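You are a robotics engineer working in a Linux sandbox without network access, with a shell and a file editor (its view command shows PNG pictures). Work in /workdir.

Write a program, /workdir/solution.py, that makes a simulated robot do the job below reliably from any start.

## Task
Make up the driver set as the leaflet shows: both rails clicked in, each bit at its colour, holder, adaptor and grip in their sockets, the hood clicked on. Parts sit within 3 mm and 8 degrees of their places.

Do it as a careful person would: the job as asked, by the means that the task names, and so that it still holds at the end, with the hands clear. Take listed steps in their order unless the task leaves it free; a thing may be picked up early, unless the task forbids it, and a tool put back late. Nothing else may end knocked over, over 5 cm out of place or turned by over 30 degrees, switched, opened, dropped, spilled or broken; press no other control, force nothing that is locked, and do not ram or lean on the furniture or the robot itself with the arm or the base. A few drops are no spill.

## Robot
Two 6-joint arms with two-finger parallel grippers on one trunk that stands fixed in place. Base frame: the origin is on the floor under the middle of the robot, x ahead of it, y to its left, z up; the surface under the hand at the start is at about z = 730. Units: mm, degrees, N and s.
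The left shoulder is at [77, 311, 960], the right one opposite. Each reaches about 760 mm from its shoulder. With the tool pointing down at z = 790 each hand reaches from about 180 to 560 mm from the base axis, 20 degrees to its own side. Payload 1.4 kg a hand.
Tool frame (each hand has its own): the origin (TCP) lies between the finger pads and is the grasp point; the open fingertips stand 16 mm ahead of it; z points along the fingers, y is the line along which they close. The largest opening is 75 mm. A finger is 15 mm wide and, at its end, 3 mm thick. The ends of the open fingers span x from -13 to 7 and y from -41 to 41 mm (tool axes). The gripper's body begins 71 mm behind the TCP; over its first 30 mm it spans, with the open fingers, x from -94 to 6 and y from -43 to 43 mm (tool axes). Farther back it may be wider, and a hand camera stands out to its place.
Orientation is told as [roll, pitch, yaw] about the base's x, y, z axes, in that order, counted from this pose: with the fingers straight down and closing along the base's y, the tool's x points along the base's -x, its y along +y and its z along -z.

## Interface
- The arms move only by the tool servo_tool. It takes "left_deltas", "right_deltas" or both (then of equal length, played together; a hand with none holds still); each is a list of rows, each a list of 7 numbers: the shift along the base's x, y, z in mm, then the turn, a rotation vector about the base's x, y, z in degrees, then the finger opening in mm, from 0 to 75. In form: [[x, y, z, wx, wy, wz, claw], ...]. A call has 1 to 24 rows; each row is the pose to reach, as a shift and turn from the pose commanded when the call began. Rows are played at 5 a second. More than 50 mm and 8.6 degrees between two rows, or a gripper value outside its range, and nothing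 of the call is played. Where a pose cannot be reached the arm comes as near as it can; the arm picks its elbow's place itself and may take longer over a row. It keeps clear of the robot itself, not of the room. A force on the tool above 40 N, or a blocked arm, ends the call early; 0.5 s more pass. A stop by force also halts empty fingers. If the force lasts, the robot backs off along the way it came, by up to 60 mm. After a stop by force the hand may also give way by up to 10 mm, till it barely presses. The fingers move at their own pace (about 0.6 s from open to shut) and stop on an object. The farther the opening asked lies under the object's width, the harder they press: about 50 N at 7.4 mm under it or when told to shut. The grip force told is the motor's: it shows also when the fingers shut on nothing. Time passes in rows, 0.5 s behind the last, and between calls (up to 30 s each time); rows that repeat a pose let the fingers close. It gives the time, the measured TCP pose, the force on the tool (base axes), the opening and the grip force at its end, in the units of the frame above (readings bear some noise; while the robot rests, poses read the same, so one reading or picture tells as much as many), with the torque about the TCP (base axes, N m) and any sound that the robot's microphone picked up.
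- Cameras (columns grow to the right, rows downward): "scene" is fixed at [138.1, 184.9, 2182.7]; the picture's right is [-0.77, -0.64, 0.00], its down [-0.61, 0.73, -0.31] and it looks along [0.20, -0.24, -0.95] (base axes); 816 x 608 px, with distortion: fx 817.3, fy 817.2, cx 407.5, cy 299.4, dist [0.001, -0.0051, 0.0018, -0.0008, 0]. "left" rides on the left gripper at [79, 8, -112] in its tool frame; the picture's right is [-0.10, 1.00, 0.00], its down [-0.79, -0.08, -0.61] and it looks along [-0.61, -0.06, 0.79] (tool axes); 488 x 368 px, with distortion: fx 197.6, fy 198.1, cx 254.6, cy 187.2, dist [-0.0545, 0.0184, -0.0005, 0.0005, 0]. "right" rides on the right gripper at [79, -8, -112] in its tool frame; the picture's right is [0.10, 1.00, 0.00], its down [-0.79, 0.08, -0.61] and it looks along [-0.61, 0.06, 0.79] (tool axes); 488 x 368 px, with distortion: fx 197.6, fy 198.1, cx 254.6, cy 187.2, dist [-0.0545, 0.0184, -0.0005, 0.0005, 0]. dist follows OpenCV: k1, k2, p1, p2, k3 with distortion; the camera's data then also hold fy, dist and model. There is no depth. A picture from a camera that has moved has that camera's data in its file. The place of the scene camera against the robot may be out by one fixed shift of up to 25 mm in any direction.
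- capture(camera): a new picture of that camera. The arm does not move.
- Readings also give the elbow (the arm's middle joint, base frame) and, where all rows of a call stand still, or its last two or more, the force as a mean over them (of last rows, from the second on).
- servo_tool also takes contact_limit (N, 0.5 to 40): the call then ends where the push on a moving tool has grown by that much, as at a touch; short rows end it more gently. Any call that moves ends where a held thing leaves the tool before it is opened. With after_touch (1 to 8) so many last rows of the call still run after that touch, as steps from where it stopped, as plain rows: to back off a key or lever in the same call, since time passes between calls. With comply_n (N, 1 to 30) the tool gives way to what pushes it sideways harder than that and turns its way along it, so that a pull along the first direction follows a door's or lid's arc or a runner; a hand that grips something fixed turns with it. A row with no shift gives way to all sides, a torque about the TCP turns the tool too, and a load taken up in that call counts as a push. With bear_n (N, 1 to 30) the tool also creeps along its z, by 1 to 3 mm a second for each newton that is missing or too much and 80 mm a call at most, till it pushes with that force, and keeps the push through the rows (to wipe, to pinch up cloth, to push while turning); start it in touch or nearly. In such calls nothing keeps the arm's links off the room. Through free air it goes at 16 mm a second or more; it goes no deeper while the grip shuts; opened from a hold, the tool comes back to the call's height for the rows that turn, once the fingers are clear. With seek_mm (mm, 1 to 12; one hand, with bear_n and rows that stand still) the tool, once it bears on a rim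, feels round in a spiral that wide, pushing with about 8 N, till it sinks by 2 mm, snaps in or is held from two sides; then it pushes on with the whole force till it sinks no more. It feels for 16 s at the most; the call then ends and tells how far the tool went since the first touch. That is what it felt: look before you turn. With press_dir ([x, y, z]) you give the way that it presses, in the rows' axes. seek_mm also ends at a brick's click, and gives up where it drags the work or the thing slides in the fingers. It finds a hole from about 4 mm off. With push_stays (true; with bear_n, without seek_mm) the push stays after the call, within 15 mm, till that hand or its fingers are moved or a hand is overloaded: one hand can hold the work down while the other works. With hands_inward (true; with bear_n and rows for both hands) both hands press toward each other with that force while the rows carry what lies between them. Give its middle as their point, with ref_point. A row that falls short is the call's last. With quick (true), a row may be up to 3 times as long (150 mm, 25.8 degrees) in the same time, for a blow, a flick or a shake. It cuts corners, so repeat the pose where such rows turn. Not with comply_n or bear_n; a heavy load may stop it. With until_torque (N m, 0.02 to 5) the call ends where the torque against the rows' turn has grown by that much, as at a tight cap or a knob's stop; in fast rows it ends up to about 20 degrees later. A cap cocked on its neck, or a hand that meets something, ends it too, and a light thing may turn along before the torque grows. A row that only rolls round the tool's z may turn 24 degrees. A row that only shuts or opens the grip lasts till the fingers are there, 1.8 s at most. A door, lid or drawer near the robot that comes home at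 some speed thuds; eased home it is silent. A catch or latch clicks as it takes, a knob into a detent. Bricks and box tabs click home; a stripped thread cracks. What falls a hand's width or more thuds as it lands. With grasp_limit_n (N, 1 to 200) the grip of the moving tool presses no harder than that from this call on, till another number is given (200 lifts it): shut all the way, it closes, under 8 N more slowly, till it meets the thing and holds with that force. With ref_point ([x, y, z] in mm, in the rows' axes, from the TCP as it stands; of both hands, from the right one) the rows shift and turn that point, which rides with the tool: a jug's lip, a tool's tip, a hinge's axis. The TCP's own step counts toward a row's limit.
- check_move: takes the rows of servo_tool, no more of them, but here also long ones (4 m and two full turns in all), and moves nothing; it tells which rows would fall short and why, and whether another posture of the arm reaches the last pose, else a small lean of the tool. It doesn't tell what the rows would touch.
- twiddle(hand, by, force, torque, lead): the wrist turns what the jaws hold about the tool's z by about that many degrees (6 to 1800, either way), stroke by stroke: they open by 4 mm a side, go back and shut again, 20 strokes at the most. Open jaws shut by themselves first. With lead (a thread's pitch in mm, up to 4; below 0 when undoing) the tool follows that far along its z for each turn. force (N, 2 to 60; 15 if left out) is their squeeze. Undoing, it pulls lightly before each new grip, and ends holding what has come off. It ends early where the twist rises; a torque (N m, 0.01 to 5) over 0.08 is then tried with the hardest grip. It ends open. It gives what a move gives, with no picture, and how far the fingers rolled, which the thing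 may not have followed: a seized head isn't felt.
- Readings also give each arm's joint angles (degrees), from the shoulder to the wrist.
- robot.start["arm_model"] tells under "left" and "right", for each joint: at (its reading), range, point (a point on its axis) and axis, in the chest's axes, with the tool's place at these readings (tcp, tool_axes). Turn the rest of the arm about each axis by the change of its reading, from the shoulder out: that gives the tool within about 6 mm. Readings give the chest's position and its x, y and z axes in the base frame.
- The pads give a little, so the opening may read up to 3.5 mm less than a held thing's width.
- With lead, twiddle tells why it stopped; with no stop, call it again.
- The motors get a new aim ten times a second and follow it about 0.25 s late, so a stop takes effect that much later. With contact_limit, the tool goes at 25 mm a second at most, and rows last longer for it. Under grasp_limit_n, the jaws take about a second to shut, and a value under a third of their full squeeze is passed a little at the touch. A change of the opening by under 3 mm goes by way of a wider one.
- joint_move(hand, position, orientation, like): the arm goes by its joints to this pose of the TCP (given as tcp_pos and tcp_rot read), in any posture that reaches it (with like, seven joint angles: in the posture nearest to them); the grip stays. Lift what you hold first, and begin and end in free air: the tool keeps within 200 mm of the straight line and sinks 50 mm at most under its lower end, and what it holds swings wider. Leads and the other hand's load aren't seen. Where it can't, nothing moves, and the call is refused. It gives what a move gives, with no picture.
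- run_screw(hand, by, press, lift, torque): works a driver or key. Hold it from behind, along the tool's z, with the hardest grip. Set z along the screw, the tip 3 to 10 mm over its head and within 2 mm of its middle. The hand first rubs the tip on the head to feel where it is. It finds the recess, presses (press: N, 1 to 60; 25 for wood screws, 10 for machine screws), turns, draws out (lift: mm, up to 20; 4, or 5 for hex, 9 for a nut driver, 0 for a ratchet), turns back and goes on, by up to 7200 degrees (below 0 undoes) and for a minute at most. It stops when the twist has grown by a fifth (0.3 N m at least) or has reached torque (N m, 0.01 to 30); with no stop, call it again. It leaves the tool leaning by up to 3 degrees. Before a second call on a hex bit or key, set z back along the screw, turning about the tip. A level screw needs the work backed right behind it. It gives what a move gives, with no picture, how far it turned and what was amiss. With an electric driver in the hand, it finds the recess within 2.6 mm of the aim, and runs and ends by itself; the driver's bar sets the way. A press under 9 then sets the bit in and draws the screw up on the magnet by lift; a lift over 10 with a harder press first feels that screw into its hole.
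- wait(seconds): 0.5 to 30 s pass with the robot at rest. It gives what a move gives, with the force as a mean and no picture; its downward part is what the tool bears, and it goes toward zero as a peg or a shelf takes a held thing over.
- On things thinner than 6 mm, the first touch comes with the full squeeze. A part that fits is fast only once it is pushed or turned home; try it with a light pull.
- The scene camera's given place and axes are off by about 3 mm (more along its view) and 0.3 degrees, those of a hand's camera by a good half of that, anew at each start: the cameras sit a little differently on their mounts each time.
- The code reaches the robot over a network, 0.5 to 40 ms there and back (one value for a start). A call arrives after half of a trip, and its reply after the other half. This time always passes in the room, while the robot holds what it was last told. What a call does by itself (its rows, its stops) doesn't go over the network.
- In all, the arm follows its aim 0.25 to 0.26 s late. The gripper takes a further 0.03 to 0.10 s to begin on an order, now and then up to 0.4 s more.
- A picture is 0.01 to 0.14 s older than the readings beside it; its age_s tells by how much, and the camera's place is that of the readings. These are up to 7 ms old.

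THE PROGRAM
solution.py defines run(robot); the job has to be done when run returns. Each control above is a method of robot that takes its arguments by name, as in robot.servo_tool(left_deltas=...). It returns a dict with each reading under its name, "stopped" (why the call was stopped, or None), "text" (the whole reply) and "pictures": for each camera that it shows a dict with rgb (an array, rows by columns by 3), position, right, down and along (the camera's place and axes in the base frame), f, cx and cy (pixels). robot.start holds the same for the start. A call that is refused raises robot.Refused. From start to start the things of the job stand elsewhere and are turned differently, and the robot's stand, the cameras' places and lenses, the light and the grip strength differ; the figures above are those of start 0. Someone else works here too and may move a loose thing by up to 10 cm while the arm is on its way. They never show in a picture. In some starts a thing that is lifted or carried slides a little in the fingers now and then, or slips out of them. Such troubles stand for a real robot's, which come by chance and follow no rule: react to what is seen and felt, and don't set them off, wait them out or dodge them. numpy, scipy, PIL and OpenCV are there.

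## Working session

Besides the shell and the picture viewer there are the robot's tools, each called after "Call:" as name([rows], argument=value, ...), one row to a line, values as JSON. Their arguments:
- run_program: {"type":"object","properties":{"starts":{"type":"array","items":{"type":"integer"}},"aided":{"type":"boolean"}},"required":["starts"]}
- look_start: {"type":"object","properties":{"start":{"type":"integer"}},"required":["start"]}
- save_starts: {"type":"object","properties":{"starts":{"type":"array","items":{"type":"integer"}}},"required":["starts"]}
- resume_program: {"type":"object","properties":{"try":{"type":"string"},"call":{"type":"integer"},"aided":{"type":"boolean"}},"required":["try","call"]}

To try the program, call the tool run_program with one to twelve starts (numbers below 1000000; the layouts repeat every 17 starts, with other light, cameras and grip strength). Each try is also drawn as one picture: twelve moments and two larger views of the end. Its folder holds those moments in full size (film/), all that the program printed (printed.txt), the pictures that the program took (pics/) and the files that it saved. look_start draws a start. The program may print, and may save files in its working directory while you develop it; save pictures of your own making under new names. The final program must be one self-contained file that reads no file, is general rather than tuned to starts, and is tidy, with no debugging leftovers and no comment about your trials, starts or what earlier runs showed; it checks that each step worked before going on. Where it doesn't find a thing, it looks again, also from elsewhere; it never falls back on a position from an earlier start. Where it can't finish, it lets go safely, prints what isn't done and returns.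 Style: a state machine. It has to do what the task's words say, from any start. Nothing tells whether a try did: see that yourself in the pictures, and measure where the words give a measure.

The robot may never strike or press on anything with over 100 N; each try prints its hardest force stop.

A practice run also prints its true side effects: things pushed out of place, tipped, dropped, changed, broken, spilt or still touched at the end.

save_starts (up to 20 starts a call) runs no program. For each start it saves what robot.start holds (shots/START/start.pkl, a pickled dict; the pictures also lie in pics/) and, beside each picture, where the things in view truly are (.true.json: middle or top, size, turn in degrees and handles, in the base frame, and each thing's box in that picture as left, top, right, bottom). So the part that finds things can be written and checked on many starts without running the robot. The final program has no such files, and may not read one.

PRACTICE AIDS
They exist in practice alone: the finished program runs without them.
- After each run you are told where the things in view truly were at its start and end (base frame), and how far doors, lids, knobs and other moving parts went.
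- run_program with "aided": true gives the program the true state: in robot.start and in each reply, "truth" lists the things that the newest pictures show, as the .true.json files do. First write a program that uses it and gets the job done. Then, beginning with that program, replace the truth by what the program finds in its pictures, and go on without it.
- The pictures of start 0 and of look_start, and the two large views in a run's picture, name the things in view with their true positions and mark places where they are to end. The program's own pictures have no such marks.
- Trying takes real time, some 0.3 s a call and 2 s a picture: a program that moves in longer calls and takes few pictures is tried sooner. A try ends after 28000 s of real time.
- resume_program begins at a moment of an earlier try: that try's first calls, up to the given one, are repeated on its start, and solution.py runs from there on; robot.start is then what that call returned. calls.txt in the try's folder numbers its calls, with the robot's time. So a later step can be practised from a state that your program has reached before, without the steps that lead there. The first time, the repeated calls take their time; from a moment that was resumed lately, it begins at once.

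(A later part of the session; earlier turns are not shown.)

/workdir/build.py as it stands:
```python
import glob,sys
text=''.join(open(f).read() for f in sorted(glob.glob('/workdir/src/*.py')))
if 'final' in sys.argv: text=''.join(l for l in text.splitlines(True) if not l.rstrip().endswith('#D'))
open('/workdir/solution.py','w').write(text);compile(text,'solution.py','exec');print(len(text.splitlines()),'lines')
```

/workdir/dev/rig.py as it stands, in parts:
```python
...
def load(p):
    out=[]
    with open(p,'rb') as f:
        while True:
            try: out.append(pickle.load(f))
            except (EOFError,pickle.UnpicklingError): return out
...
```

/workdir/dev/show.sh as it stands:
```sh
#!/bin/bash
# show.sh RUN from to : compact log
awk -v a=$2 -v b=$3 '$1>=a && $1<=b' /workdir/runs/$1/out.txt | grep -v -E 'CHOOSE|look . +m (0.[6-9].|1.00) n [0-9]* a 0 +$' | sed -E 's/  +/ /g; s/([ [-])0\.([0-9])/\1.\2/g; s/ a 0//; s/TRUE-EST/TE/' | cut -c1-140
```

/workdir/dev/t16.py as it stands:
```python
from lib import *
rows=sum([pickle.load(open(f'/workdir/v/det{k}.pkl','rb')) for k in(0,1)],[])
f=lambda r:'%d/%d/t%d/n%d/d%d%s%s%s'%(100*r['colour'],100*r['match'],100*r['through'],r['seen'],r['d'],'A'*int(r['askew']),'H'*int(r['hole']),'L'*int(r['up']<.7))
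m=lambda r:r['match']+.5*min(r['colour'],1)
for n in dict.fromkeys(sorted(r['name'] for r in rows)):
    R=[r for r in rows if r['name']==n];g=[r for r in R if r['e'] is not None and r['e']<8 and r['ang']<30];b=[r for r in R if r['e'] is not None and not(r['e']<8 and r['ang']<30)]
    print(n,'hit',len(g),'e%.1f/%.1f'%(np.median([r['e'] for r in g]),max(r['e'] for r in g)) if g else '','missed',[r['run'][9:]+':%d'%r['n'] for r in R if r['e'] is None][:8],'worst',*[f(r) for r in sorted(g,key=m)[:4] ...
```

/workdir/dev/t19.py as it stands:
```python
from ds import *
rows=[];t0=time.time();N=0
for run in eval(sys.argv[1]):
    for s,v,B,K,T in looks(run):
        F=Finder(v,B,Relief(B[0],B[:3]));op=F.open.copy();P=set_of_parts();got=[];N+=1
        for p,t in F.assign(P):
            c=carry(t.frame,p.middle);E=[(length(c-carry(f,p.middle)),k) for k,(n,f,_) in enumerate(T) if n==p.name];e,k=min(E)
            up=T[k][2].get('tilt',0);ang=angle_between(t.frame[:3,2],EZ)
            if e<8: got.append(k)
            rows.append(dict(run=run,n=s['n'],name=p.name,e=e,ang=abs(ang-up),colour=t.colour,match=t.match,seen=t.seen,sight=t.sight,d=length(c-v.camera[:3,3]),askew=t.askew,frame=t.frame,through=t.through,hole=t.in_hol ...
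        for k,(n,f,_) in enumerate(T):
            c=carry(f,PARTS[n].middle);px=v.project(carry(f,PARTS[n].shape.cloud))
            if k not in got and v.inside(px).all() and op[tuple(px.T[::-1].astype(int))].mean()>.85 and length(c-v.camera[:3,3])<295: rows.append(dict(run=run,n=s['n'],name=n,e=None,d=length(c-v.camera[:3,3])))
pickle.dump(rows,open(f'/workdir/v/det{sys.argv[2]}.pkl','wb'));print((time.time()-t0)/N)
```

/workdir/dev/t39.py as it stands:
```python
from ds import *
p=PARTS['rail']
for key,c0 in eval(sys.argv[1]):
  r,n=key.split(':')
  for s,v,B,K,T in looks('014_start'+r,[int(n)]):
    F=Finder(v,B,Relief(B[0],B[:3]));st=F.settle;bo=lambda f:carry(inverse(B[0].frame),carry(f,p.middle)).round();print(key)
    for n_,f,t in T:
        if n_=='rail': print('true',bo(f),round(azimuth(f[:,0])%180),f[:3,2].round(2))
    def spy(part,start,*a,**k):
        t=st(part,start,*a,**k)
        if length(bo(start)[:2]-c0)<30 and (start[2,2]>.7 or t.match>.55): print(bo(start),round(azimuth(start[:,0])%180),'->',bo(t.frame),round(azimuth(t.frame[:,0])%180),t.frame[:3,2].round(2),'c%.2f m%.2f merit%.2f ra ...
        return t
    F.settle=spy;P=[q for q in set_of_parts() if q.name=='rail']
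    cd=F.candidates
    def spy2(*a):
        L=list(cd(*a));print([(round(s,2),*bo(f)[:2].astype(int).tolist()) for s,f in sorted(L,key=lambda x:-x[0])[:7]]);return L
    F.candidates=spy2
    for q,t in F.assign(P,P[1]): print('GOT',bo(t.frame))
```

```bash
cd /workdir/dev; cat > env.sh <<'EOF'
export OMP_NUM_THREADS=1 OPENBLAS_NUM_THREADS=1 PYTHONPATH=/workdir/dev:$PYTHONPATH
cd /workdir/dev
EOF
. ./env.sh; sed -i 's/(round(s,2),/(round(float(s),2),/' t39.py; python3 t39.py '[("15:13",(193,-27)),("15:25",(193,-27))]'
```

```text
15:13
true [173.  66.   7.] 48 [0. 0. 1.]
true [193. -27.   3.] 104 [0.32 0.08 0.95]
[(0.81, 171, 66), (0.6, 182, 78), (0.58, 182, 70), (0.5, 182, 134), (0.49, 181, 119), (0.49, 191, 125), (0.48, 196, 86)]
[(0.81, 171, 66), (0.65, 198, 86), (0.6, 182, 78), (0.58, 182, 70), (0.55, 162, 56), (0.5, 182, 134), (0.49, 181, 119)]
GOT [173.  66.   7.]
[(0.44, 195, 143), (0.4, 200, -31), (0.37, 182, -23), (0.35, 197, -5), (0.35, 229, 122), (0.35, 231, 10), (0.34, 183, -8)]
[200. -31.  -3.] 99 -> [199. -28.  -3.] 92 [ 0. -0.  1.] c0.58 m0.34 merit0.63 rank1.77 n125 False False False
[185. -25.   5.] 104 -> [188. -27.   5.] 102 [ 0.88  0.24 -0.41] c0.60 m0.58 merit0.36 rank1.58 n99 True False False
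[185. -25.   5.] 104 -> [189. -28.   6.] 101 [0.4  0.05 0.92] c0.53 m0.76 merit0.86 rank2.25 n131 True False True
[182. -23.   7.] 91 -> [188. -27.   7.] 94 [0. 0. 1.] c0.50 m0.35 merit0.31 rank1.48 n141 False False False
[181. -25.   7.] 102 -> [182. -21.   6.] 103 [0.58 0.08 0.81] c0.54 m0.48 merit0.54 rank1.79 n132 True False False
[181. -25.   7.] 102 -> [185. -28.   7.] 101 [ 0.82  0.23 -0.52] c0.58 m0.60 merit0.73 rank1.96 n100 True False True
[197.  -5.  -3.] 101 -> [198.  -6.  -3.] 92 [0. 0. 1.] c0.27 m0.30 merit0.44 rank1.51 n113 False False False
[181. -16.   6.] 101 -> [182. -20.   5.] 104 [0.55 0.07 0.83] c0.50 m0.47 merit0.55 rank1.79 n131 True False False
[181. -16.   6.] 101 -> [184. -24.   8.] 98 [-0.54 -0.04 -0.84] c0.48 m0.62 merit0.57 rank1.80 n95 True False False
GOT [189. -28.   6.]
15:25
true [173.  66.   7.] 48 [0. 0. 1.]
true [193. -27.   3.] 104 [0.32 0.08 0.95]
[(0.55, 168, 69), (0.53, 187, -36), (0.51, 180, -33), (0.48, 177, -9), (0.44, 202, -23), (0.41, 206, -45), (0.41, 195, -42)]
[187. -36.   7.] 101 -> [188. -29.   7.] 94 [-0. -0.  1.] c1.08 m0.47 merit0.70 rank1.91 n114 False False False
[184. -38.   6.] 112 -> [187. -31.   8.] 106 [ 0.36 -0.    0.93] c1.06 m0.75 merit0.97 rank2.29 n108 True False True
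[180. -33.   7.] 93 -> [187. -30.   7.] 94 [-0. -0.  1.] c1.06 m0.46 merit0.69 rank1.88 n114 False False False
[180. -34.   8.] 91 -> [183. -32.   9.] 91 [-0.52 -0.08 -0.85] c1.10 m0.62 merit0.66 rank1.84 n79 True False False
[180. -34.   8.] 91 -> [183. -35.   8.] 87 [0.55 0.06 0.83] c1.22 m0.45 merit0.52 rank1.66 n98 True False False
[(0.55, 168, 69), (0.53, 187, -36), (0.51, 180, -33), (0.48, 177, -9), (0.44, 202, -23), (0.41, 206, -45), (0.41, 195, -42)]
[187. -36.   7.] 101 -> [188. -29.   7.] 94 [-0. -0.  1.] c1.08 m0.47 merit0.70 rank1.91 n114 False False False
[184. -38.   6.] 112 -> [187. -31.   8.] 106 [ 0.36 -0.    0.93] c1.06 m0.75 merit0.97 rank2.29 n108 True False True
[180. -33.   7.] 93 -> [187. -30.   7.] 94 [-0. -0.  1.] c1.06 m0.46 merit0.69 rank1.88 n114 False False False
[180. -34.   8.] 91 -> [183. -32.   9.] 91 [-0.52 -0.08 -0.85] c1.10 m0.62 merit0.66 rank1.84 n79 True False False
[180. -34.   8.] 91 -> [183. -35.   8.] 87 [0.55 0.06 0.83] c1.22 m0.45 merit0.52 rank1.66 n98 True False False
[177.  -9.   7.] 101 -> [186.  -7.   7.] 95 [-0.  0.  1.] c0.89 m0.49 merit0.70 rank1.84 n88 False False False
[180. -17.   7.] 106 -> [184. -23.   8.] 106 [-0.44  0.03 -0.9 ] c0.95 m0.56 merit0.79 rank1.90 n70 True False True
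[180. -17.   7.] 106 -> [183. -23.   6.] 107 [0.51 0.05 0.86] c0.91 m0.46 merit0.83 rank1.97 n94 True False False
[202. -23.  -3.] 91 -> [198. -23.  -3.] 92 [-0. -0.  1.] c1.16 m0.41 merit0.91 rank2.03 n101 False False False
[206. -45.  -3.] 104 -> [206. -44.  -3.] 105 [-0.  0.  1.] c1.01 m0.36 merit0.86 rank1.96 n105 False False False
[186. -39.   5.] 105 -> [186. -38.   5.] 100 [0.46 0.06 0.88] c1.14 m0.43 merit0.79 rank1.94 n107 True False False
GOT [187. -31.   8.]
[(0.55, 168, 69), (0.48, 178, 78), (0.34, 237, -63), (0.33, 235, -48), (0.31, 230, 3), (0.31, 156, 58), (0.3, 145, 39)]
```

```bash
. /workdir/dev/env.sh; cd /workdir; python3 build.py; echo "dict(setbacks=6,calls=1500,real=2700)" > dev/limit.txt; rm -f STOP; cd dev; nohup sh -c "python3 t19.py 'RUNS14[:4]' 0; python3 t19.py 'RUNS14[4:]' 1" > /tmp/t19.log 2>&1 &
nohup sh -c 'for i in $(seq 1 100); do free -m | awk "NR==2{print \$3,\$7}"; sleep 30; done' > /tmp/mem.log 2>&1 &
```

```text
2235 lines
```

Call:
run_program(starts=[8,14,15,12,5,7,13,9], aided=true)

```text
start 8: the program ran to its end; ended at 414 s after 199 calls; force stops 0; side effects: none; picture: runs/021_start8/film.png
truly, at the start (base frame, mm): red collar bit middle [510.0, 180.0, 765.0], turned -90.0 degrees; orange collar bit middle [450.0, 140.0, 765.0], turned -90.0 degrees; yellow collar bit middle [510.0, 100.0, 765.0], turned -90.0 degrees; green collar bit middle [450.0, 220.0, 765.0], turned -90.0 degrees; blue collar bit middle [450.0, 100.0, 765.0], turned -90.0 degrees; purple collar bit middle [510.0, 140.0, 765.0], turned -90.0 degrees; pink collar bit middle [450.0, 180.0, 765.0], turned -90.0 degrees; white collar bit middle [510.0, 220.0, 765.0], turned -90.0 degrees; silver bit holder middle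 [435.0, -315.0, 767.0], turned -90.0 degrees; gold socket adaptor middle [457.0, -231.0, 762.0], turned -36.0 degrees; stubby grip middle [379.0, -408.0, 765.0], turned 50.0 degrees; bit rail middle [673.0, -21.0, 738.0], turned -92.0 degrees; bit rail middle [605.0, -118.0, 747.0], turned -56.0 degrees; clear hood middle [530.0, -335.0, 770.0], turned -90.0 degrees; driver case middle [470.0, -80.0, 749.0], turned -90.0 degrees; driver set board middle [510.0, -80.0, 742.0], turned -90.0 degrees
truly, at the end (base frame, mm): red collar bit middle [510.0, 180.0, 765.0], turned -90.0 degrees; orange collar bit middle [450.0, 140.0, 765.0], turned -90.0 degrees; yellow collar bit middle [510.0, 100.0, 765.0], turned -90.0 degrees; green collar bit middle [450.0, 220.0, 765.0], turned -90.0 degrees; blue collar bit middle [450.0, 100.0, 765.0], turned -90.0 degrees; purple collar bit middle [510.0, 140.0, 765.0], turned -90.0 degrees; pink collar bit middle [450.0, 180.0, 765.0], turned -90.0 degrees; white collar bit middle [510.0, 220.0, 765.0], turned -90.0 degrees; silver bit holder middle [435.0, -315.0, 767.0], turned -90.0 degrees; gold socket adaptor middle [457.0, -231.0, 762.0], turned -36.0 degrees; stubby grip middle [379.0, -408.0, 765.0], turned 50.0 degrees; bit rail middle [437.0, -368.0, 747.0], turned 179.0 degrees; bit rail middle [605.0, -118.0, 747.0], turned -56.0 degrees; clear hood middle [530.0, -335.0, 770.0], turned -90.0 degrees; blue plug middle [458.0, 622.0, 736.0], turned -90.0 degrees; driver case middle [470.0, -80.0, 749.0], turned -90.0 degrees
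Not in place: rail, rail, red bit, orange bit, yellow bit, green bit, blue bit, purple bit, pink bit, white bit, holder, adaptor, grip, hood

start 14: the program ran to its end; ended at 724 s after 254 calls; force stops 0; side effects: none; picture: runs/021_start14/film.png
truly, at the start (base frame, mm): red collar bit middle [560.0, 130.0, 765.0], turned -90.0 degrees; orange collar bit middle [500.0, 90.0, 765.0], turned -90.0 degrees; yellow collar bit middle [560.0, 50.0, 765.0], turned -90.0 degrees; green collar bit middle [500.0, 170.0, 765.0], turned -90.0 degrees; blue collar bit middle [500.0, 50.0, 765.0], turned -90.0 degrees; purple collar bit middle [560.0, 90.0, 765.0], turned -90.0 degrees; pink collar bit middle [500.0, 130.0, 765.0], turned -90.0 degrees; white collar bit middle [560.0, 170.0, 765.0], turned -90.0 degrees; silver bit holder middle [485.0, -365.0, 767.0], turned -90.0 degrees; gold socket adaptor middle [469.0, -262.0, 762.0], turned -38.0 degrees; stubby grip middle [478.0, -485.0, 765.0], turned -172.0 degrees; bit rail middle [728.0, -113.0, 738.0], turned -99.0 degrees; bit rail middle [591.0, -157.0, 747.0], turned -91.0 degrees; clear hood middle [609.0, -332.0, 770.0], turned -14.0 degrees; driver case middle [520.0, -130.0, 749.0], turned -90.0 degrees; blue plug middle [508.0, 572.0, 736.0], turned -90.0 degrees
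truly, at the end (base frame, mm): red collar bit middle [560.0, 130.0, 765.0], turned -90.0 degrees; orange collar bit middle [500.0, 90.0, 765.0], turned -90.0 degrees; yellow collar bit middle [560.0, 50.0, 765.0], turned -90.0 degrees; green collar bit middle [500.0, 170.0, 765.0], turned -90.0 degrees; blue collar bit middle [500.0, 50.0, 765.0], turned -90.0 degrees; purple collar bit middle [560.0, 90.0, 765.0], turned -90.0 degrees; pink collar bit middle [500.0, 130.0, 765.0], turned -90.0 degrees; white collar bit middle [560.0, 170.0, 765.0], turned -90.0 degrees; silver bit holder middle [485.0, -365.0, 767.0], turned -90.0 degrees; gold socket adaptor middle [469.0, -262.0, 762.0], turned -38.0 degrees; stubby grip middle [478.0, -485.0, 765.0], turned -172.0 degrees; bit rail middle [754.0, -113.0, 738.0], turned -95.0 degrees; bit rail middle [591.0, -157.0, 747.0], turned -91.0 degrees; clear hood middle [609.0, -332.0, 770.0], turned -14.0 degrees; blue plug middle [508.0, 572.0, 736.0], turned -90.0 degrees; driver case middle [520.0, -130.0, 749.0], turned -90.0 degrees
Not in place: rail, rail, red bit, orange bit, yellow bit, green bit, blue bit, purple bit, pink bit, white bit, holder, adaptor, grip, hood

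start 15: the program ran to its end; ended at 233 s after 104 calls; force stops 0; side effects: none; picture: runs/021_start15/film.png
truly, at the start (base frame, mm): red collar bit middle [510.0, 130.0, 765.0], turned -90.0 degrees; orange collar bit middle [450.0, 90.0, 765.0], turned -90.0 degrees; yellow collar bit middle [510.0, 50.0, 765.0], turned -90.0 degrees; green collar bit middle [450.0, 170.0, 765.0], turned -90.0 degrees; blue collar bit middle [450.0, 50.0, 765.0], turned -90.0 degrees; purple collar bit middle [510.0, 90.0, 765.0], turned -90.0 degrees; pink collar bit middle [450.0, 130.0, 765.0], turned -90.0 degrees; white collar bit middle [510.0, 170.0, 765.0], turned -90.0 degrees; silver bit holder middle [435.0, -365.0, 767.0], turned -90.0 degrees; gold socket adaptor middle [477.0, -288.0, 762.0], turned -147.0 degrees; stubby grip middle [390.0, -457.0, 765.0], turned 102.0 degrees; bit rail middle [643.0, -64.0, 747.0], turned -132.0 degrees; bit rail middle [663.0, -157.0, 743.0], turned 104.0 degrees; clear hood middle [596.0, -366.0, 770.0], turned 66.0 degrees; driver case middle [470.0, -130.0, 749.0], turned -90.0 degrees; driver set board middle [510.0, -130.0, 742.0], turned -90.0 degrees
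truly, at the end (base frame, mm): red collar bit middle [510.0, 130.0, 765.0], turned -90.0 degrees; orange collar bit middle [450.0, 90.0, 765.0], turned -90.0 degrees; yellow collar bit middle [510.0, 50.0, 765.0], turned -90.0 degrees; green collar bit middle [450.0, 170.0, 765.0], turned -90.0 degrees; blue collar bit middle [450.0, 50.0, 765.0], turned -90.0 degrees; purple collar bit middle [510.0, 90.0, 765.0], turned -90.0 degrees; pink collar bit middle [450.0, 130.0, 765.0], turned -90.0 degrees; white collar bit middle [510.0, 170.0, 765.0], turned -90.0 degrees; silver bit holder middle [435.0, -365.0, 767.0], turned -90.0 degrees; gold socket adaptor middle [477.0, -288.0, 762.0], turned -147.0 degrees; stubby grip middle [390.0, -457.0, 765.0], turned 102.0 degrees; bit rail middle [643.0, -64.0, 747.0], turned -132.0 degrees; bit rail middle [538.0, -280.0, 748.0], turned 0.0 degrees; clear hood middle [596.0, -367.0, 770.0], turned 66.0 degrees; blue plug middle [458.0, 572.0, 736.0], turned -90.0 degrees; driver case middle [470.0, -130.0, 749.0], turned -90.0 degrees
Not in place: rail, rail, red bit, orange bit, yellow bit, green bit, blue bit, purple bit, pink bit, white bit, holder, adaptor, grip, hood

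start 12: the program ran to its end; ended at 1147 s after 818 calls; force stops 0; side effects: none; picture: runs/021_start12/film.png
truly, at the start (base frame, mm): red collar bit middle [560.0, 280.0, 765.0], turned -90.0 degrees; orange collar bit middle [500.0, 240.0, 765.0], turned -90.0 degrees; yellow collar bit middle [560.0, 200.0, 765.0], turned -90.0 degrees; green collar bit middle [500.0, 320.0, 765.0], turned -90.0 degrees; blue collar bit middle [500.0, 200.0, 765.0], turned -90.0 degrees; purple collar bit middle [560.0, 240.0, 765.0], turned -90.0 degrees; pink collar bit middle [500.0, 280.0, 765.0], turned -90.0 degrees; white collar bit middle [560.0, 320.0, 765.0], turned -90.0 degrees; silver bit holder middle [485.0, -215.0, 767.0], turned -90.0 degrees; gold socket adaptor middle [463.0, -152.0, 762.0], turned 39.0 degrees; stubby grip middle [535.0, -356.0, 765.0], turned -14.0 degrees; bit rail middle [689.0, 104.0, 747.0], turned -113.0 degrees; bit rail middle [686.0, -68.0, 747.0], turned 32.0 degrees; clear hood middle [637.0, -237.0, 770.0], turned 179.0 degrees; driver case middle [520.0, 20.0, 749.0], turned -90.0 degrees; driver set board middle [560.0, 20.0, 742.0], turned -90.0 degrees
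truly, at the end (base frame, mm): red collar bit middle [526.0, 100.0, 773.0], turned -90.0 degrees; orange collar bit middle [526.0, 78.0, 773.0], turned -90.0 degrees; yellow collar bit middle [502.0, 19.0, 771.0], turned -31.0 degrees; green collar bit middle [527.0, 34.0, 773.0], turned -150.0 degrees; blue collar bit middle [526.0, 6.0, 773.0], turned -31.0 degrees; purple collar bit middle [527.0, -16.0, 773.0], turned 148.0 degrees; pink collar bit middle [526.0, -39.0, 773.0], turned 149.0 degrees; white collar bit middle [526.0, -60.0, 773.0], turned -151.0 degrees; silver bit holder middle [502.0, 79.0, 773.0], turned -151.0 degrees; gold socket adaptor middle [526.0, 55.0, 771.0], turned 36.0 degrees; stubby grip middle [503.0, -41.0, 771.0], turned -105.0 degrees; bit rail middle [526.0, 67.0, 753.0], turned 90.0 degrees; bit rail middle [526.0, -27.0, 753.0], turned 89.0 degrees; clear hood middle [514.0, 20.0, 776.0], turned -90.0 degrees
The set is made up.

start 5: the program ran to its end; ended at 857 s after 584 calls; force stops 0; side effects: none; picture: runs/021_start5/film.png
truly, at the start (base frame, mm): red collar bit middle [560.0, 180.0, 765.0], turned -90.0 degrees; orange collar bit middle [500.0, 140.0, 765.0], turned -90.0 degrees; yellow collar bit middle [560.0, 100.0, 765.0], turned -90.0 degrees; green collar bit middle [500.0, 220.0, 765.0], turned -90.0 degrees; blue collar bit middle [500.0, 100.0, 765.0], turned -90.0 degrees; purple collar bit middle [560.0, 140.0, 765.0], turned -90.0 degrees; pink collar bit middle [500.0, 180.0, 765.0], turned -90.0 degrees; white collar bit middle [560.0, 220.0, 765.0], turned -90.0 degrees; silver bit holder middle [485.0, -315.0, 767.0], turned -90.0 degrees; gold socket adaptor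 middle [386.0, -280.0, 752.0], turned 68.0 degrees; stubby grip middle [440.0, -424.0, 765.0], turned -9.0 degrees; bit rail middle [674.0, -15.0, 747.0], turned 30.0 degrees; bit rail middle [667.0, -236.0, 747.0], turned -88.0 degrees; clear hood middle [576.0, -318.0, 770.0], turned -105.0 degrees; driver case middle [520.0, -80.0, 749.0], turned -90.0 degrees; driver set board middle [560.0, -80.0, 742.0], turned -90.0 degrees
truly, at the end (base frame, mm): red collar bit middle [526.0, 0.0, 773.0], turned -151.0 degrees; orange collar bit middle [526.0, -22.0, 773.0], turned -90.0 degrees; yellow collar bit middle [526.0, -44.0, 773.0], turned -90.0 degrees; green collar bit middle [526.0, -66.0, 773.0], turned -148.0 degrees; blue collar bit middle [526.0, -94.0, 773.0], turned -150.0 degrees; purple collar bit middle [526.0, -116.0, 773.0], turned -150.0 degrees; pink collar bit middle [526.0, -138.0, 773.0], turned -90.0 degrees; white collar bit middle [526.0, -160.0, 773.0], turned 90.0 degrees; silver bit holder middle [502.0, -20.0, 773.0], turned -29.0 degrees; gold socket adaptor middle [502.0, -80.0, 768.0], turned 137.0 degrees; stubby grip middle [502.0, -140.0, 771.0], turned 80.0 degrees; bit rail middle [526.0, -33.0, 753.0], turned 90.0 degrees; bit rail middle [526.0, -127.0, 753.0], turned -90.0 degrees; clear hood middle [514.0, -80.0, 776.0], turned -90.0 degrees; blue plug middle [508.0, 622.0, 736.0], turned -90.0 degrees
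The set is made up.

start 7: the program ran to its end; ended at 844 s after 599 calls; force stops 0; side effects: none; picture: runs/021_start7/film.png
truly, at the start (base frame, mm): red collar bit middle [510.0, 280.0, 765.0], turned -90.0 degrees; orange collar bit middle [450.0, 240.0, 765.0], turned -90.0 degrees; yellow collar bit middle [510.0, 200.0, 765.0], turned -90.0 degrees; green collar bit middle [450.0, 320.0, 765.0], turned -90.0 degrees; blue collar bit middle [450.0, 200.0, 765.0], turned -90.0 degrees; purple collar bit middle [510.0, 240.0, 765.0], turned -90.0 degrees; pink collar bit middle [450.0, 280.0, 765.0], turned -90.0 degrees; white collar bit middle [510.0, 320.0, 765.0], turned -90.0 degrees; silver bit holder middle [435.0, -215.0, 767.0], turned -90.0 degrees; gold socket adaptor middle [413.0, -173.0, 762.0], turned -117.0 degrees; stubby grip middle [437.0, -410.0, 740.0], turned -2.0 degrees; bit rail middle [644.0, 75.0, 747.0], turned 66.0 degrees; bit rail middle [620.0, -106.0, 747.0], turned 58.0 degrees; clear hood middle [587.0, -283.0, 770.0], turned -46.0 degrees; blue plug middle [458.0, 722.0, 736.0], turned -90.0 degrees
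truly, at the end (base frame, mm): red collar bit middle [476.0, 100.0, 773.0], turned 90.0 degrees; orange collar bit middle [476.0, 78.0, 773.0], turned 90.0 degrees; yellow collar bit middle [477.0, 56.0, 773.0], turned 150.0 degrees; green collar bit middle [476.0, 34.0, 773.0], turned -90.0 degrees; blue collar bit middle [477.0, 5.0, 773.0], turned 29.0 degrees; purple collar bit middle [476.0, -16.0, 773.0], turned 150.0 degrees; pink collar bit middle [476.0, -38.0, 773.0], turned 151.0 degrees; white collar bit middle [476.0, -60.0, 773.0], turned 147.0 degrees; silver bit holder middle [452.0, 80.0, 773.0], turned -151.0 degrees; gold socket adaptor middle [452.0, 20.0, 768.0], turned 151.0 degrees; stubby grip middle [453.0, -40.0, 771.0], turned -81.0 degrees; bit rail middle [476.0, 67.0, 753.0], turned 90.0 degrees; bit rail middle [476.0, -27.0, 753.0], turned 89.0 degrees; clear hood middle [464.0, 20.0, 776.0], turned 90.0 degrees
The set is made up.

start 13: the program ran to its end; ended at 919 s after 679 calls; force stops 0; side effects: none; picture: runs/021_start13/film.png
truly, at the start (base frame, mm): red collar bit middle [510.0, 180.0, 765.0], turned -90.0 degrees; orange collar bit middle [450.0, 140.0, 765.0], turned -90.0 degrees; yellow collar bit middle [510.0, 100.0, 765.0], turned -90.0 degrees; green collar bit middle [450.0, 220.0, 765.0], turned -90.0 degrees; blue collar bit middle [450.0, 100.0, 765.0], turned -90.0 degrees; purple collar bit middle [510.0, 140.0, 765.0], turned -90.0 degrees; pink collar bit middle [450.0, 180.0, 765.0], turned -90.0 degrees; white collar bit middle [510.0, 220.0, 765.0], turned -90.0 degrees; silver bit holder middle [435.0, -315.0, 767.0], turned -90.0 degrees; gold socket adaptor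 middle [472.0, -270.0, 762.0], turned 19.0 degrees; stubby grip middle [348.0, -383.0, 755.0], turned 115.0 degrees; bit rail middle [578.0, 41.0, 747.0], turned -84.0 degrees; bit rail middle [589.0, -127.0, 747.0], turned -54.0 degrees; clear hood middle [542.0, -310.0, 770.0], turned 80.0 degrees; driver case middle [470.0, -80.0, 749.0], turned -90.0 degrees; driver set board middle [510.0, -80.0, 742.0], turned -90.0 degrees
truly, at the end (base frame, mm): orange collar bit middle [476.0, -21.0, 773.0], turned -89.0 degrees; yellow collar bit middle [476.0, -43.0, 773.0], turned -88.0 degrees; green collar bit middle [476.0, -65.0, 773.0], turned -150.0 degrees; blue collar bit middle [477.0, -94.0, 773.0], turned -90.0 degrees; purple collar bit middle [477.0, -115.0, 773.0], turned -29.0 degrees; pink collar bit middle [476.0, -138.0, 773.0], turned -90.0 degrees; white collar bit middle [476.0, -159.0, 773.0], turned -149.0 degrees; silver bit holder middle [452.0, -19.0, 773.0], turned 150.0 degrees; gold socket adaptor middle [452.0, -80.0, 768.0], turned 80.0 degrees; stubby grip middle [453.0, -140.0, 771.0], turned -157.0 degrees; bit rail middle [477.0, -127.0, 753.0], turned -90.0 degrees; bit rail middle [476.0, -33.0, 753.0], turned 90.0 degrees; clear hood middle [464.0, -80.0, 776.0], turned 90.0 degrees; blue plug middle [458.0, 622.0, 736.0], turned -90.0 degrees; slip printer middle [625.0, 690.0, 794.0], turned -90.0 degrees; driver case middle [469.0, -80.0, 749.0], turned -90.0 degrees
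The set is made up.

start 9: the program ran to its end; ended at 666 s after 457 calls; force stops 0; side effects: none; picture: runs/021_start9/film.png
truly, at the start (base frame, mm): red collar bit middle [510.0, 230.0, 765.0], turned -90.0 degrees; orange collar bit middle [450.0, 190.0, 765.0], turned -90.0 degrees; yellow collar bit middle [510.0, 150.0, 765.0], turned -90.0 degrees; green collar bit middle [450.0, 270.0, 765.0], turned -90.0 degrees; blue collar bit middle [450.0, 150.0, 765.0], turned -90.0 degrees; purple collar bit middle [510.0, 190.0, 765.0], turned -90.0 degrees; pink collar bit middle [450.0, 230.0, 765.0], turned -90.0 degrees; white collar bit middle [510.0, 270.0, 765.0], turned -90.0 degrees; silver bit holder middle [435.0, -265.0, 767.0], turned -90.0 degrees; gold socket adaptor middle [414.0, -235.0, 762.0], turned 89.0 degrees; stubby grip middle [468.0, -409.0, 765.0], turned -9.0 degrees; bit rail middle [614.0, 68.0, 747.0], turned 159.0 degrees; bit rail middle [618.0, -46.0, 747.0], turned 7.0 degrees; clear hood middle [559.0, -312.0, 770.0], turned -70.0 degrees; driver case middle [470.0, -30.0, 749.0], turned -90.0 degrees; driver set board middle [510.0, -30.0, 742.0], turned -90.0 degrees
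truly, at the end (base frame, mm): red collar bit middle [476.0, 51.0, 773.0], turned -91.0 degrees; orange collar bit middle [476.0, 29.0, 773.0], turned -90.0 degrees; yellow collar bit middle [476.0, 7.0, 773.0], turned -91.0 degrees; green collar bit middle [476.0, -15.0, 773.0], turned -151.0 degrees; blue collar bit middle [476.0, -43.0, 773.0], turned -90.0 degrees; purple collar bit middle [476.0, -65.0, 773.0], turned 149.0 degrees; pink collar bit middle [476.0, -88.0, 773.0], turned 150.0 degrees; white collar bit middle [476.0, -109.0, 773.0], turned -150.0 degrees; silver bit holder middle [452.0, 30.0, 773.0], turned -30.0 degrees; gold socket adaptor middle [452.0, -30.0, 768.0], turned 159.0 degrees; stubby grip middle [452.0, -90.0, 771.0], turned 81.0 degrees; bit rail middle [476.0, -77.0, 753.0], turned 90.0 degrees; bit rail middle [476.0, 17.0, 753.0], turned 90.0 degrees; clear hood middle [464.0, -30.0, 776.0], turned 90.0 degrees; blue plug middle [458.0, 672.0, 736.0], turned -90.0 degrees
The set is made up.
```

```bash
. /workdir/dev/env.sh; sort -n /tmp/mem.log | tail -1; cat /tmp/t19.log; python3 t16.py; for k in 12 5 7 13 9; do echo == $k; grep -E 'SETBACK|BACK_OFF|doubt|slid|INSPECT|FIND|END|LOST|SET_DOWN' ../runs/021_start$k/out.txt | cut -c1-130; done
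```

```text
2178 1806
9.123567945427364
8.818022204769981
adaptor hit 16 e0.8/2.3 missed ['4:21', '12:19', '7:19', '16:19'] worst 146/39/t0/n36/d192 143/52/t6/n41/d191 114/55/t15/n37/d191 130/63/t0/n44/d237 
     FALSE 1 105/70/t0/n20/d292AL(12:19 e26)
blue bit hit 17 e0.3/0.4 missed [] worst 72/79/t0/n22/d213H 85/79/t0/n36/d243H 87/80/t0/n33/d202H 93/83/t0/n37/d199H 
     FALSE 0
green bit hit 16 e0.5/0.7 missed [] worst 91/48/t0/n27/d188H 86/57/t0/n31/d199H 83/61/t0/n33/d187H 89/59/t0/n29/d198H 
     FALSE 0
grip hit 13 e0.5/1.9 missed ['4:19'] worst 10/79/t0/n130/d254 54/65/t0/n64/d260L 33/84/t0/n106/d200 44/82/t0/n102/d195 
     FALSE 0
holder hit 16 e0.2/0.6 missed [] worst -52/81/t0/n22/d248H -37/82/t0/n22/d246H -48/94/t0/n27/d232H -31/88/t0/n24/d249H 
     FALSE 0
hood hit 8 e0.8/1.2 missed [] worst 141/74/t0/n291/d178 102/77/t3/n231/d216 139/82/t3/n243/d218 136/85/t0/n248/d247 
     FALSE 0
orange bit hit 17 e0.5/1.0 missed [] worst 59/72/t0/n29/d207H 36/87/t0/n16/d277H 82/72/t0/n24/d198H 80/82/t0/n21/d200H 
     FALSE 0
pink bit hit 16 e0.4/0.6 missed [] worst 109/76/t0/n24/d192H 101/86/t0/n27/d184H 93/90/t0/n25/d191H 101/90/t0/n27/d189H 
     FALSE 0
purple bit hit 19 e0.4/0.6 missed [] worst 95/74/t0/n26/d285H 96/80/t0/n24/d290H 96/85/t0/n26/d285H 92/91/t0/n17/d243H 
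     FALSE 0
rail hit 20 e0.3/4.8 missed ['15:25'] worst 53/76/t0/n131/d265A 115/64/t0/n150/d193 60/84/t9/n123/d283 100/77/t0/n95/d255 
     FALSE 1 106/74/t0/n108/d260A(15:25 e9)
red bit hit 16 e0.3/0.6 missed [] worst 72/55/t0/n21/d211H 73/59/t0/n19/d223H 64/64/t0/n20/d215H 74/61/t0/n21/d223H 
     FALSE 0
white bit hit 16 e0.4/0.6 missed [] worst 96/92/t0/n26/d227H 93/94/t0/n20/d214H 98/92/t0/n20/d248H 98/92/t0/n21/d211H 
     FALSE 0
yellow bit hit 19 e0.4/0.8 missed [] worst 76/64/t0/n17/d243H 89/67/t0/n23/d254H 81/75/t0/n25/d259H 81/79/t0/n17/d237H 
     FALSE 0
== 12
23 FIND grip None
31 doubt hood 175.00 0.55
40 doubt rail 156.00 0.89
51 slid rail [-0.79 0.05 -2.4 0.05 -0.04 0.10] 0.50 0.63 122.00 122.00
51 slid rail [-1.7 -0.09 2.2 -0.10 -2.9 -0.33] 0.63 0.79 122.00 122.00
55 SET_DOWN rail left
66 doubt rail 143.00 0.70
74 slid rail [-0.51 0.02 -0.93 0.06 0.07 -0.03] 0.72 0.90 125.00 125.00
92 BACK_OFF rail left
109 doubt rail 125.00 0.70
118 SET_DOWN rail right
128 doubt rail 152.00 0.98
157 SETBACK stopped in row 3 (right hand): the arm was blocked; the commanded pose is now the measured one
179 BACK_OFF rail right
255 SET_DOWN yellow bit left
257 slid yellow bit [-0.27 -0.08 -0.80 0.04 0.01 -0.01] 0.39 0.60 27.90 30.90
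262 doubt adaptor 65.40 0.22
262 FIND adaptor left
290 BACK_OFF yellow bit right
304 BACK_OFF yellow bit right
313 BACK_OFF yellow bit right
328 BACK_OFF yellow bit right
345 BACK_OFF yellow bit right
366 BACK_OFF yellow bit right
440 doubt adaptor 12.40 0.25
453 FIND adaptor left
553 BACK_OFF pink bit left
585 BACK_OFF pink bit left
652 slid holder [-0.82 -0.00 -1.37 0.02 -0.02 -0.01] 0.49 0.63 45.25 45.25
695 BACK_OFF adaptor right
739 SET_DOWN grip right
775 INSPECT hood right
785 doubt hood 153.00 0.83
818 END cpu 111 real 1457
== 5
23 FIND adaptor None
39 doubt rail 125.00 0.64
49 SETBACK the hand did not get to the part
53 doubt rail 116.00 0.68
91 SETBACK stopped in row 3 (right hand): the arm was blocked; the commanded pose is now the measured one
97 SET_DOWN rail right
106 doubt rail 130.00 0.95
114 SET_DOWN rail right
124 doubt rail 132.00 0.95
148 doubt rail 155.00 0.77
157 slid rail [-0.37 0.44 -3.9 0.01 1.9 0.52] 0.40 0.67 177.00 180.00
159 SET_DOWN rail right
169 doubt rail 145.00 0.98
227 slid orange bit [0.05 -0.03 0.11 0.05 -0.01 -0.03] 0.60 0.71 36.30 34.00
376 SET_DOWN pink bit right
423 SET_DOWN white bit left
443 slid white bit [-0.52 -0.06 -1.39 -0.05 0.01 0.02] 0.52 0.74 32.50 30.50
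498 slid adaptor [0.51 0.05 0.95 -0.02 -0.01 0.01] 0.52 0.63 44.00 45.00
541 INSPECT hood right
547 doubt hood 202.00 1.00
549 doubt hood 165.00 0.96
551 doubt hood 166.00 0.99
584 END cpu 95 real 1134
== 7
25 doubt rail 116.00 0.73
27 doubt rail 116.00 0.71
39 slid rail [-5.3 0.05 -5.8 -0.09 0.02 -0.14] 0.16 0.55 86.00 78.00
41 SET_DOWN rail right
58 doubt rail 131.00 0.96
84 doubt rail 120.00 0.64
99 slid rail [-0.71 -0.19 -2.0 -0.13 0.11 -0.02] 0.34 0.67 114.00 113.00
101 SET_DOWN rail right
110 doubt rail 145.00 0.59
112 doubt rail 147.00 0.61
134 BACK_OFF rail right
163 slid red bit [-0.52 0.11 -1.29 0.02 -0.01 -0.01] 0.41 0.70 27.90 28.20
184 BACK_OFF red bit left
195 BACK_OFF red bit left
229 slid orange bit [-0.16 -0.14 -0.88 -0.10 -0.00 0.02] 0.35 0.50 27.00 30.30
519 SET_DOWN grip right
557 INSPECT hood right
567 doubt hood 166.00 0.85
599 END cpu 89 real 1142
== 13
23 FIND grip None
42 doubt rail 153.00 0.77
57 SET_DOWN rail right
64 FIND rail right
68 doubt rail 143.00 0.62
98 doubt rail 127.00 0.73
110 SET_DOWN rail left
124 doubt rail 148.00 0.98
193 BACK_OFF orange bit left
205 BACK_OFF orange bit left
417 slid adaptor [0.40 0.23 0.73 0.01 -0.01 -0.01] 0.58 0.71 49.40 48.40
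470 INSPECT hood right
476 doubt hood 210.00 1.00
478 doubt hood 186.00 0.98
490 slid hood [-1.25 0.42 -3.4 -0.18 -0.01 0.40] 0.46 0.68 173.00 160.00
504 BACK_OFF hood right
514 BACK_OFF hood right
528 BACK_OFF hood right
553 BACK_OFF hood right
565 BACK_OFF hood right
581 BACK_OFF hood right
598 BACK_OFF hood right
632 BACK_OFF hood right
634 SETBACK the part does not go in
637 slid hood [0.98 -0.12 2.5 0.09 0.08 -0.02] 0.67 0.86 175.00 177.00
639 SET_DOWN hood right
650 doubt hood 185.00 0.96
679 END cpu 93 real 1288
== 9
23 FIND grip None
39 doubt rail 131.00 0.67
68 doubt rail 137.00 0.75
70 doubt rail 137.00 0.75
124 slid orange bit [0.26 -0.02 0.76 0.05 -0.01 -0.02] 0.50 0.73 32.50 29.20
215 BACK_OFF blue bit left
221 BACK_OFF blue bit left
245 slid purple bit [0.59 -0.15 1.08 -0.04 -0.01 0.02] 0.57 0.76 34.70 34.70
279 slid pink bit [0.97 -0.04 1.6 -0.01 -0.00 0.01] 0.29 0.52 25.70 24.60
305 slid white bit [0.24 -0.07 0.30 -0.02 -0.01 0.02] 0.52 0.64 39.50 39.50
307 slid white bit [-0.27 -0.01 -0.32 0.02 -0.00 -0.02] 0.73 0.85 39.50 39.50
325 doubt adaptor 41.60 0.15
325 FIND adaptor left
416 INSPECT hood right
424 doubt hood 186.00 0.97
457 END cpu 77 real 899
```

```bash
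. /workdir/dev/env.sh; grep -E 'found' ../runs/021_start12/out.txt | cut -c1-130
```

```text
8 found white bit [40.0 300.3 24.7] [0.00 0.00 1.00] 0.96 0.99 False True
8 found pink bit [-20.4 260.2 24.7] [0.00 0.00 1.00] 0.91 0.99 False True
8 found purple bit [39.5 220.3 24.7] [0.00 0.00 1.00] 0.94 0.92 False True
8 found blue bit [-20.3 180.5 24.7] [0.00 -0.00 1.00] 0.86 0.89 False True
8 found orange bit [-20.2 220.1 24.7] [0.00 0.00 1.00] 0.77 0.93 False True
8 found yellow bit [40.0 180.0 24.7] [0.00 0.00 1.00] 0.82 0.88 False True
8 found green bit [-20.4 300.0 24.7] [0.00 0.00 1.00] 0.89 0.62 False True
8 found red bit [40.0 260.2 24.7] [-0.00 0.00 1.00] 0.71 0.63 False True
10 found rail [169.0 84.2 7.0] [0.00 0.00 1.00] 1.13 0.88 False False
17 found rail [166.3 -88.5 7.0] [0.00 -0.00 1.00] 1.11 0.88 False False
17 found hood [118.6 -258.2 30.2] [-0.00 -0.01 1.00] 1.13 0.71 False False
19 found holder [-35.1 -234.9 27.0] [0.00 0.00 1.00] 0.67 0.95 False True
19 found adaptor [-56.6 -171.9 22.6] [-0.01 -0.01 1.00] 1.36 0.46 False False
37 found grip [15.2 -376.5 25.0] [-0.00 -0.00 1.00] 0.52 0.79 False False
40 found rail [169.1 84.1 7.0] [0.00 0.00 1.00] 1.00 0.89 False False
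64 found rail [-69.0 -22.2 7.0] [0.00 0.00 1.00] 0.98 0.68 False False
66 found rail [-69.1 -21.8 7.0] [-0.00 0.00 1.00] 1.03 0.69 False False
109 found rail [166.2 -87.4 7.0] [0.00 -0.00 1.00] 1.08 0.70 False False
126 found rail [-137.2 -18.8 -3.0] [-0.00 0.00 1.00] 0.50 0.96 False False
128 found rail [-137.3 -18.4 -3.1] [-0.00 -0.00 1.00] 0.47 0.98 False False
262 found yellow bit [-58.5 -171.0 24.7] [-0.01 -0.00 1.00] 0.47 0.53 False False
265 found adaptor [-66.4 -17.1 22.6] [-0.00 -0.00 1.00] 1.02 0.48 False False
457 found adaptor [-65.7 -21.2 22.5] [0.01 -0.03 1.00] 0.89 0.69 False False
746 found grip [-69.1 -19.6 25.0] [0.00 0.00 1.00] 0.32 0.83 False False
785 found hood [118.2 -256.7 30.1] [-0.00 -0.00 1.00] 1.36 0.83 False False
```

```bash
. /workdir/dev/env.sh; ./show.sh 021_start12 244 268; python3 ds.py 021_start12 '[19,262,265]' 1.5 3; python3 - <<'EOF'
from rig import load
import numpy as np
C=load('/workdir/runs/021_start12/calls.pkl')
for n in (19,257,262,265):
    print(n,[(t['name'][:6],t['centre']) for t in C[n][2].get('truth',[]) if 'yellow' in t['name'] or 'gold' in t['name']])
EOF
```

```text
245 check orange bit [1.6 -.12 -.16 -.70] 23.60 .98
245 APPROACH yellow bit left
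245 pick left l20 t1 True [50.4]
247 GRASP yellow bit left
249 align [.32 3.2 .08 -.53 -.28 .40] 2.28
250 trimmed [.15 .31 .48 -.36 -.08 -.06]
251 shut 10.70 [10.7 -.00 37.3]
253 look l m .89 n 591 held .40 TE [-.41 .56 .55] tilt 1/1
253 CARRY yellow bit left
253 way 7.07 [-68.0 -20.0 .00] l18 t0 [48.9]
255 look l m .89 n 774 held .69 TE [-.64 -.91 .30] tilt 1/1
255 SET_DOWN yellow bit left
257 look l m .83 n 489 held .39 TE [-1.24 -1.10 .85] tilt 1/0
257 slid yellow bit [-.27 -.08 -.80 .04 .01 -.01] .39 .60 27.90 30.90
257 align [-1.15 -1.09 -.78 .32 -.07 -.14] .44
257 trimmed [-.23 -.22 -.23 .19 -.04 -.01]
258 LET_GO yellow bit left
262 doubt adaptor 65.40 .22
262 found yellow bit [-58.5 -171.0 24.7] [-.01 -.00 1.00] .47 .53 False False
262 FIND adaptor left
262 SURVEY adaptor left
265 found adaptor [-66.4 -17.1 22.6] [-.00 -.00 1.00] 1.02 .48 False False
265 APPROACH yellow bit left
265 pick right l39 t0 True [95.7]
267 GRASP yellow bit right
19 [('yellow', [560.0, 200.0, 765.0]), ('gold s', [463.0, -152.0, 762.0])]
257 [('yellow', [452.0, 0.0, 768.0]), ('gold s', [463.0, -152.0, 762.0])]
262 [('yellow', [453.0, -1.0, 765.0]), ('gold s', [463.0, -152.0, 762.0])]
265 [('yellow', [453.0, -1.0, 765.0]), ('gold s', [463.0, -152.0, 762.0])]
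```

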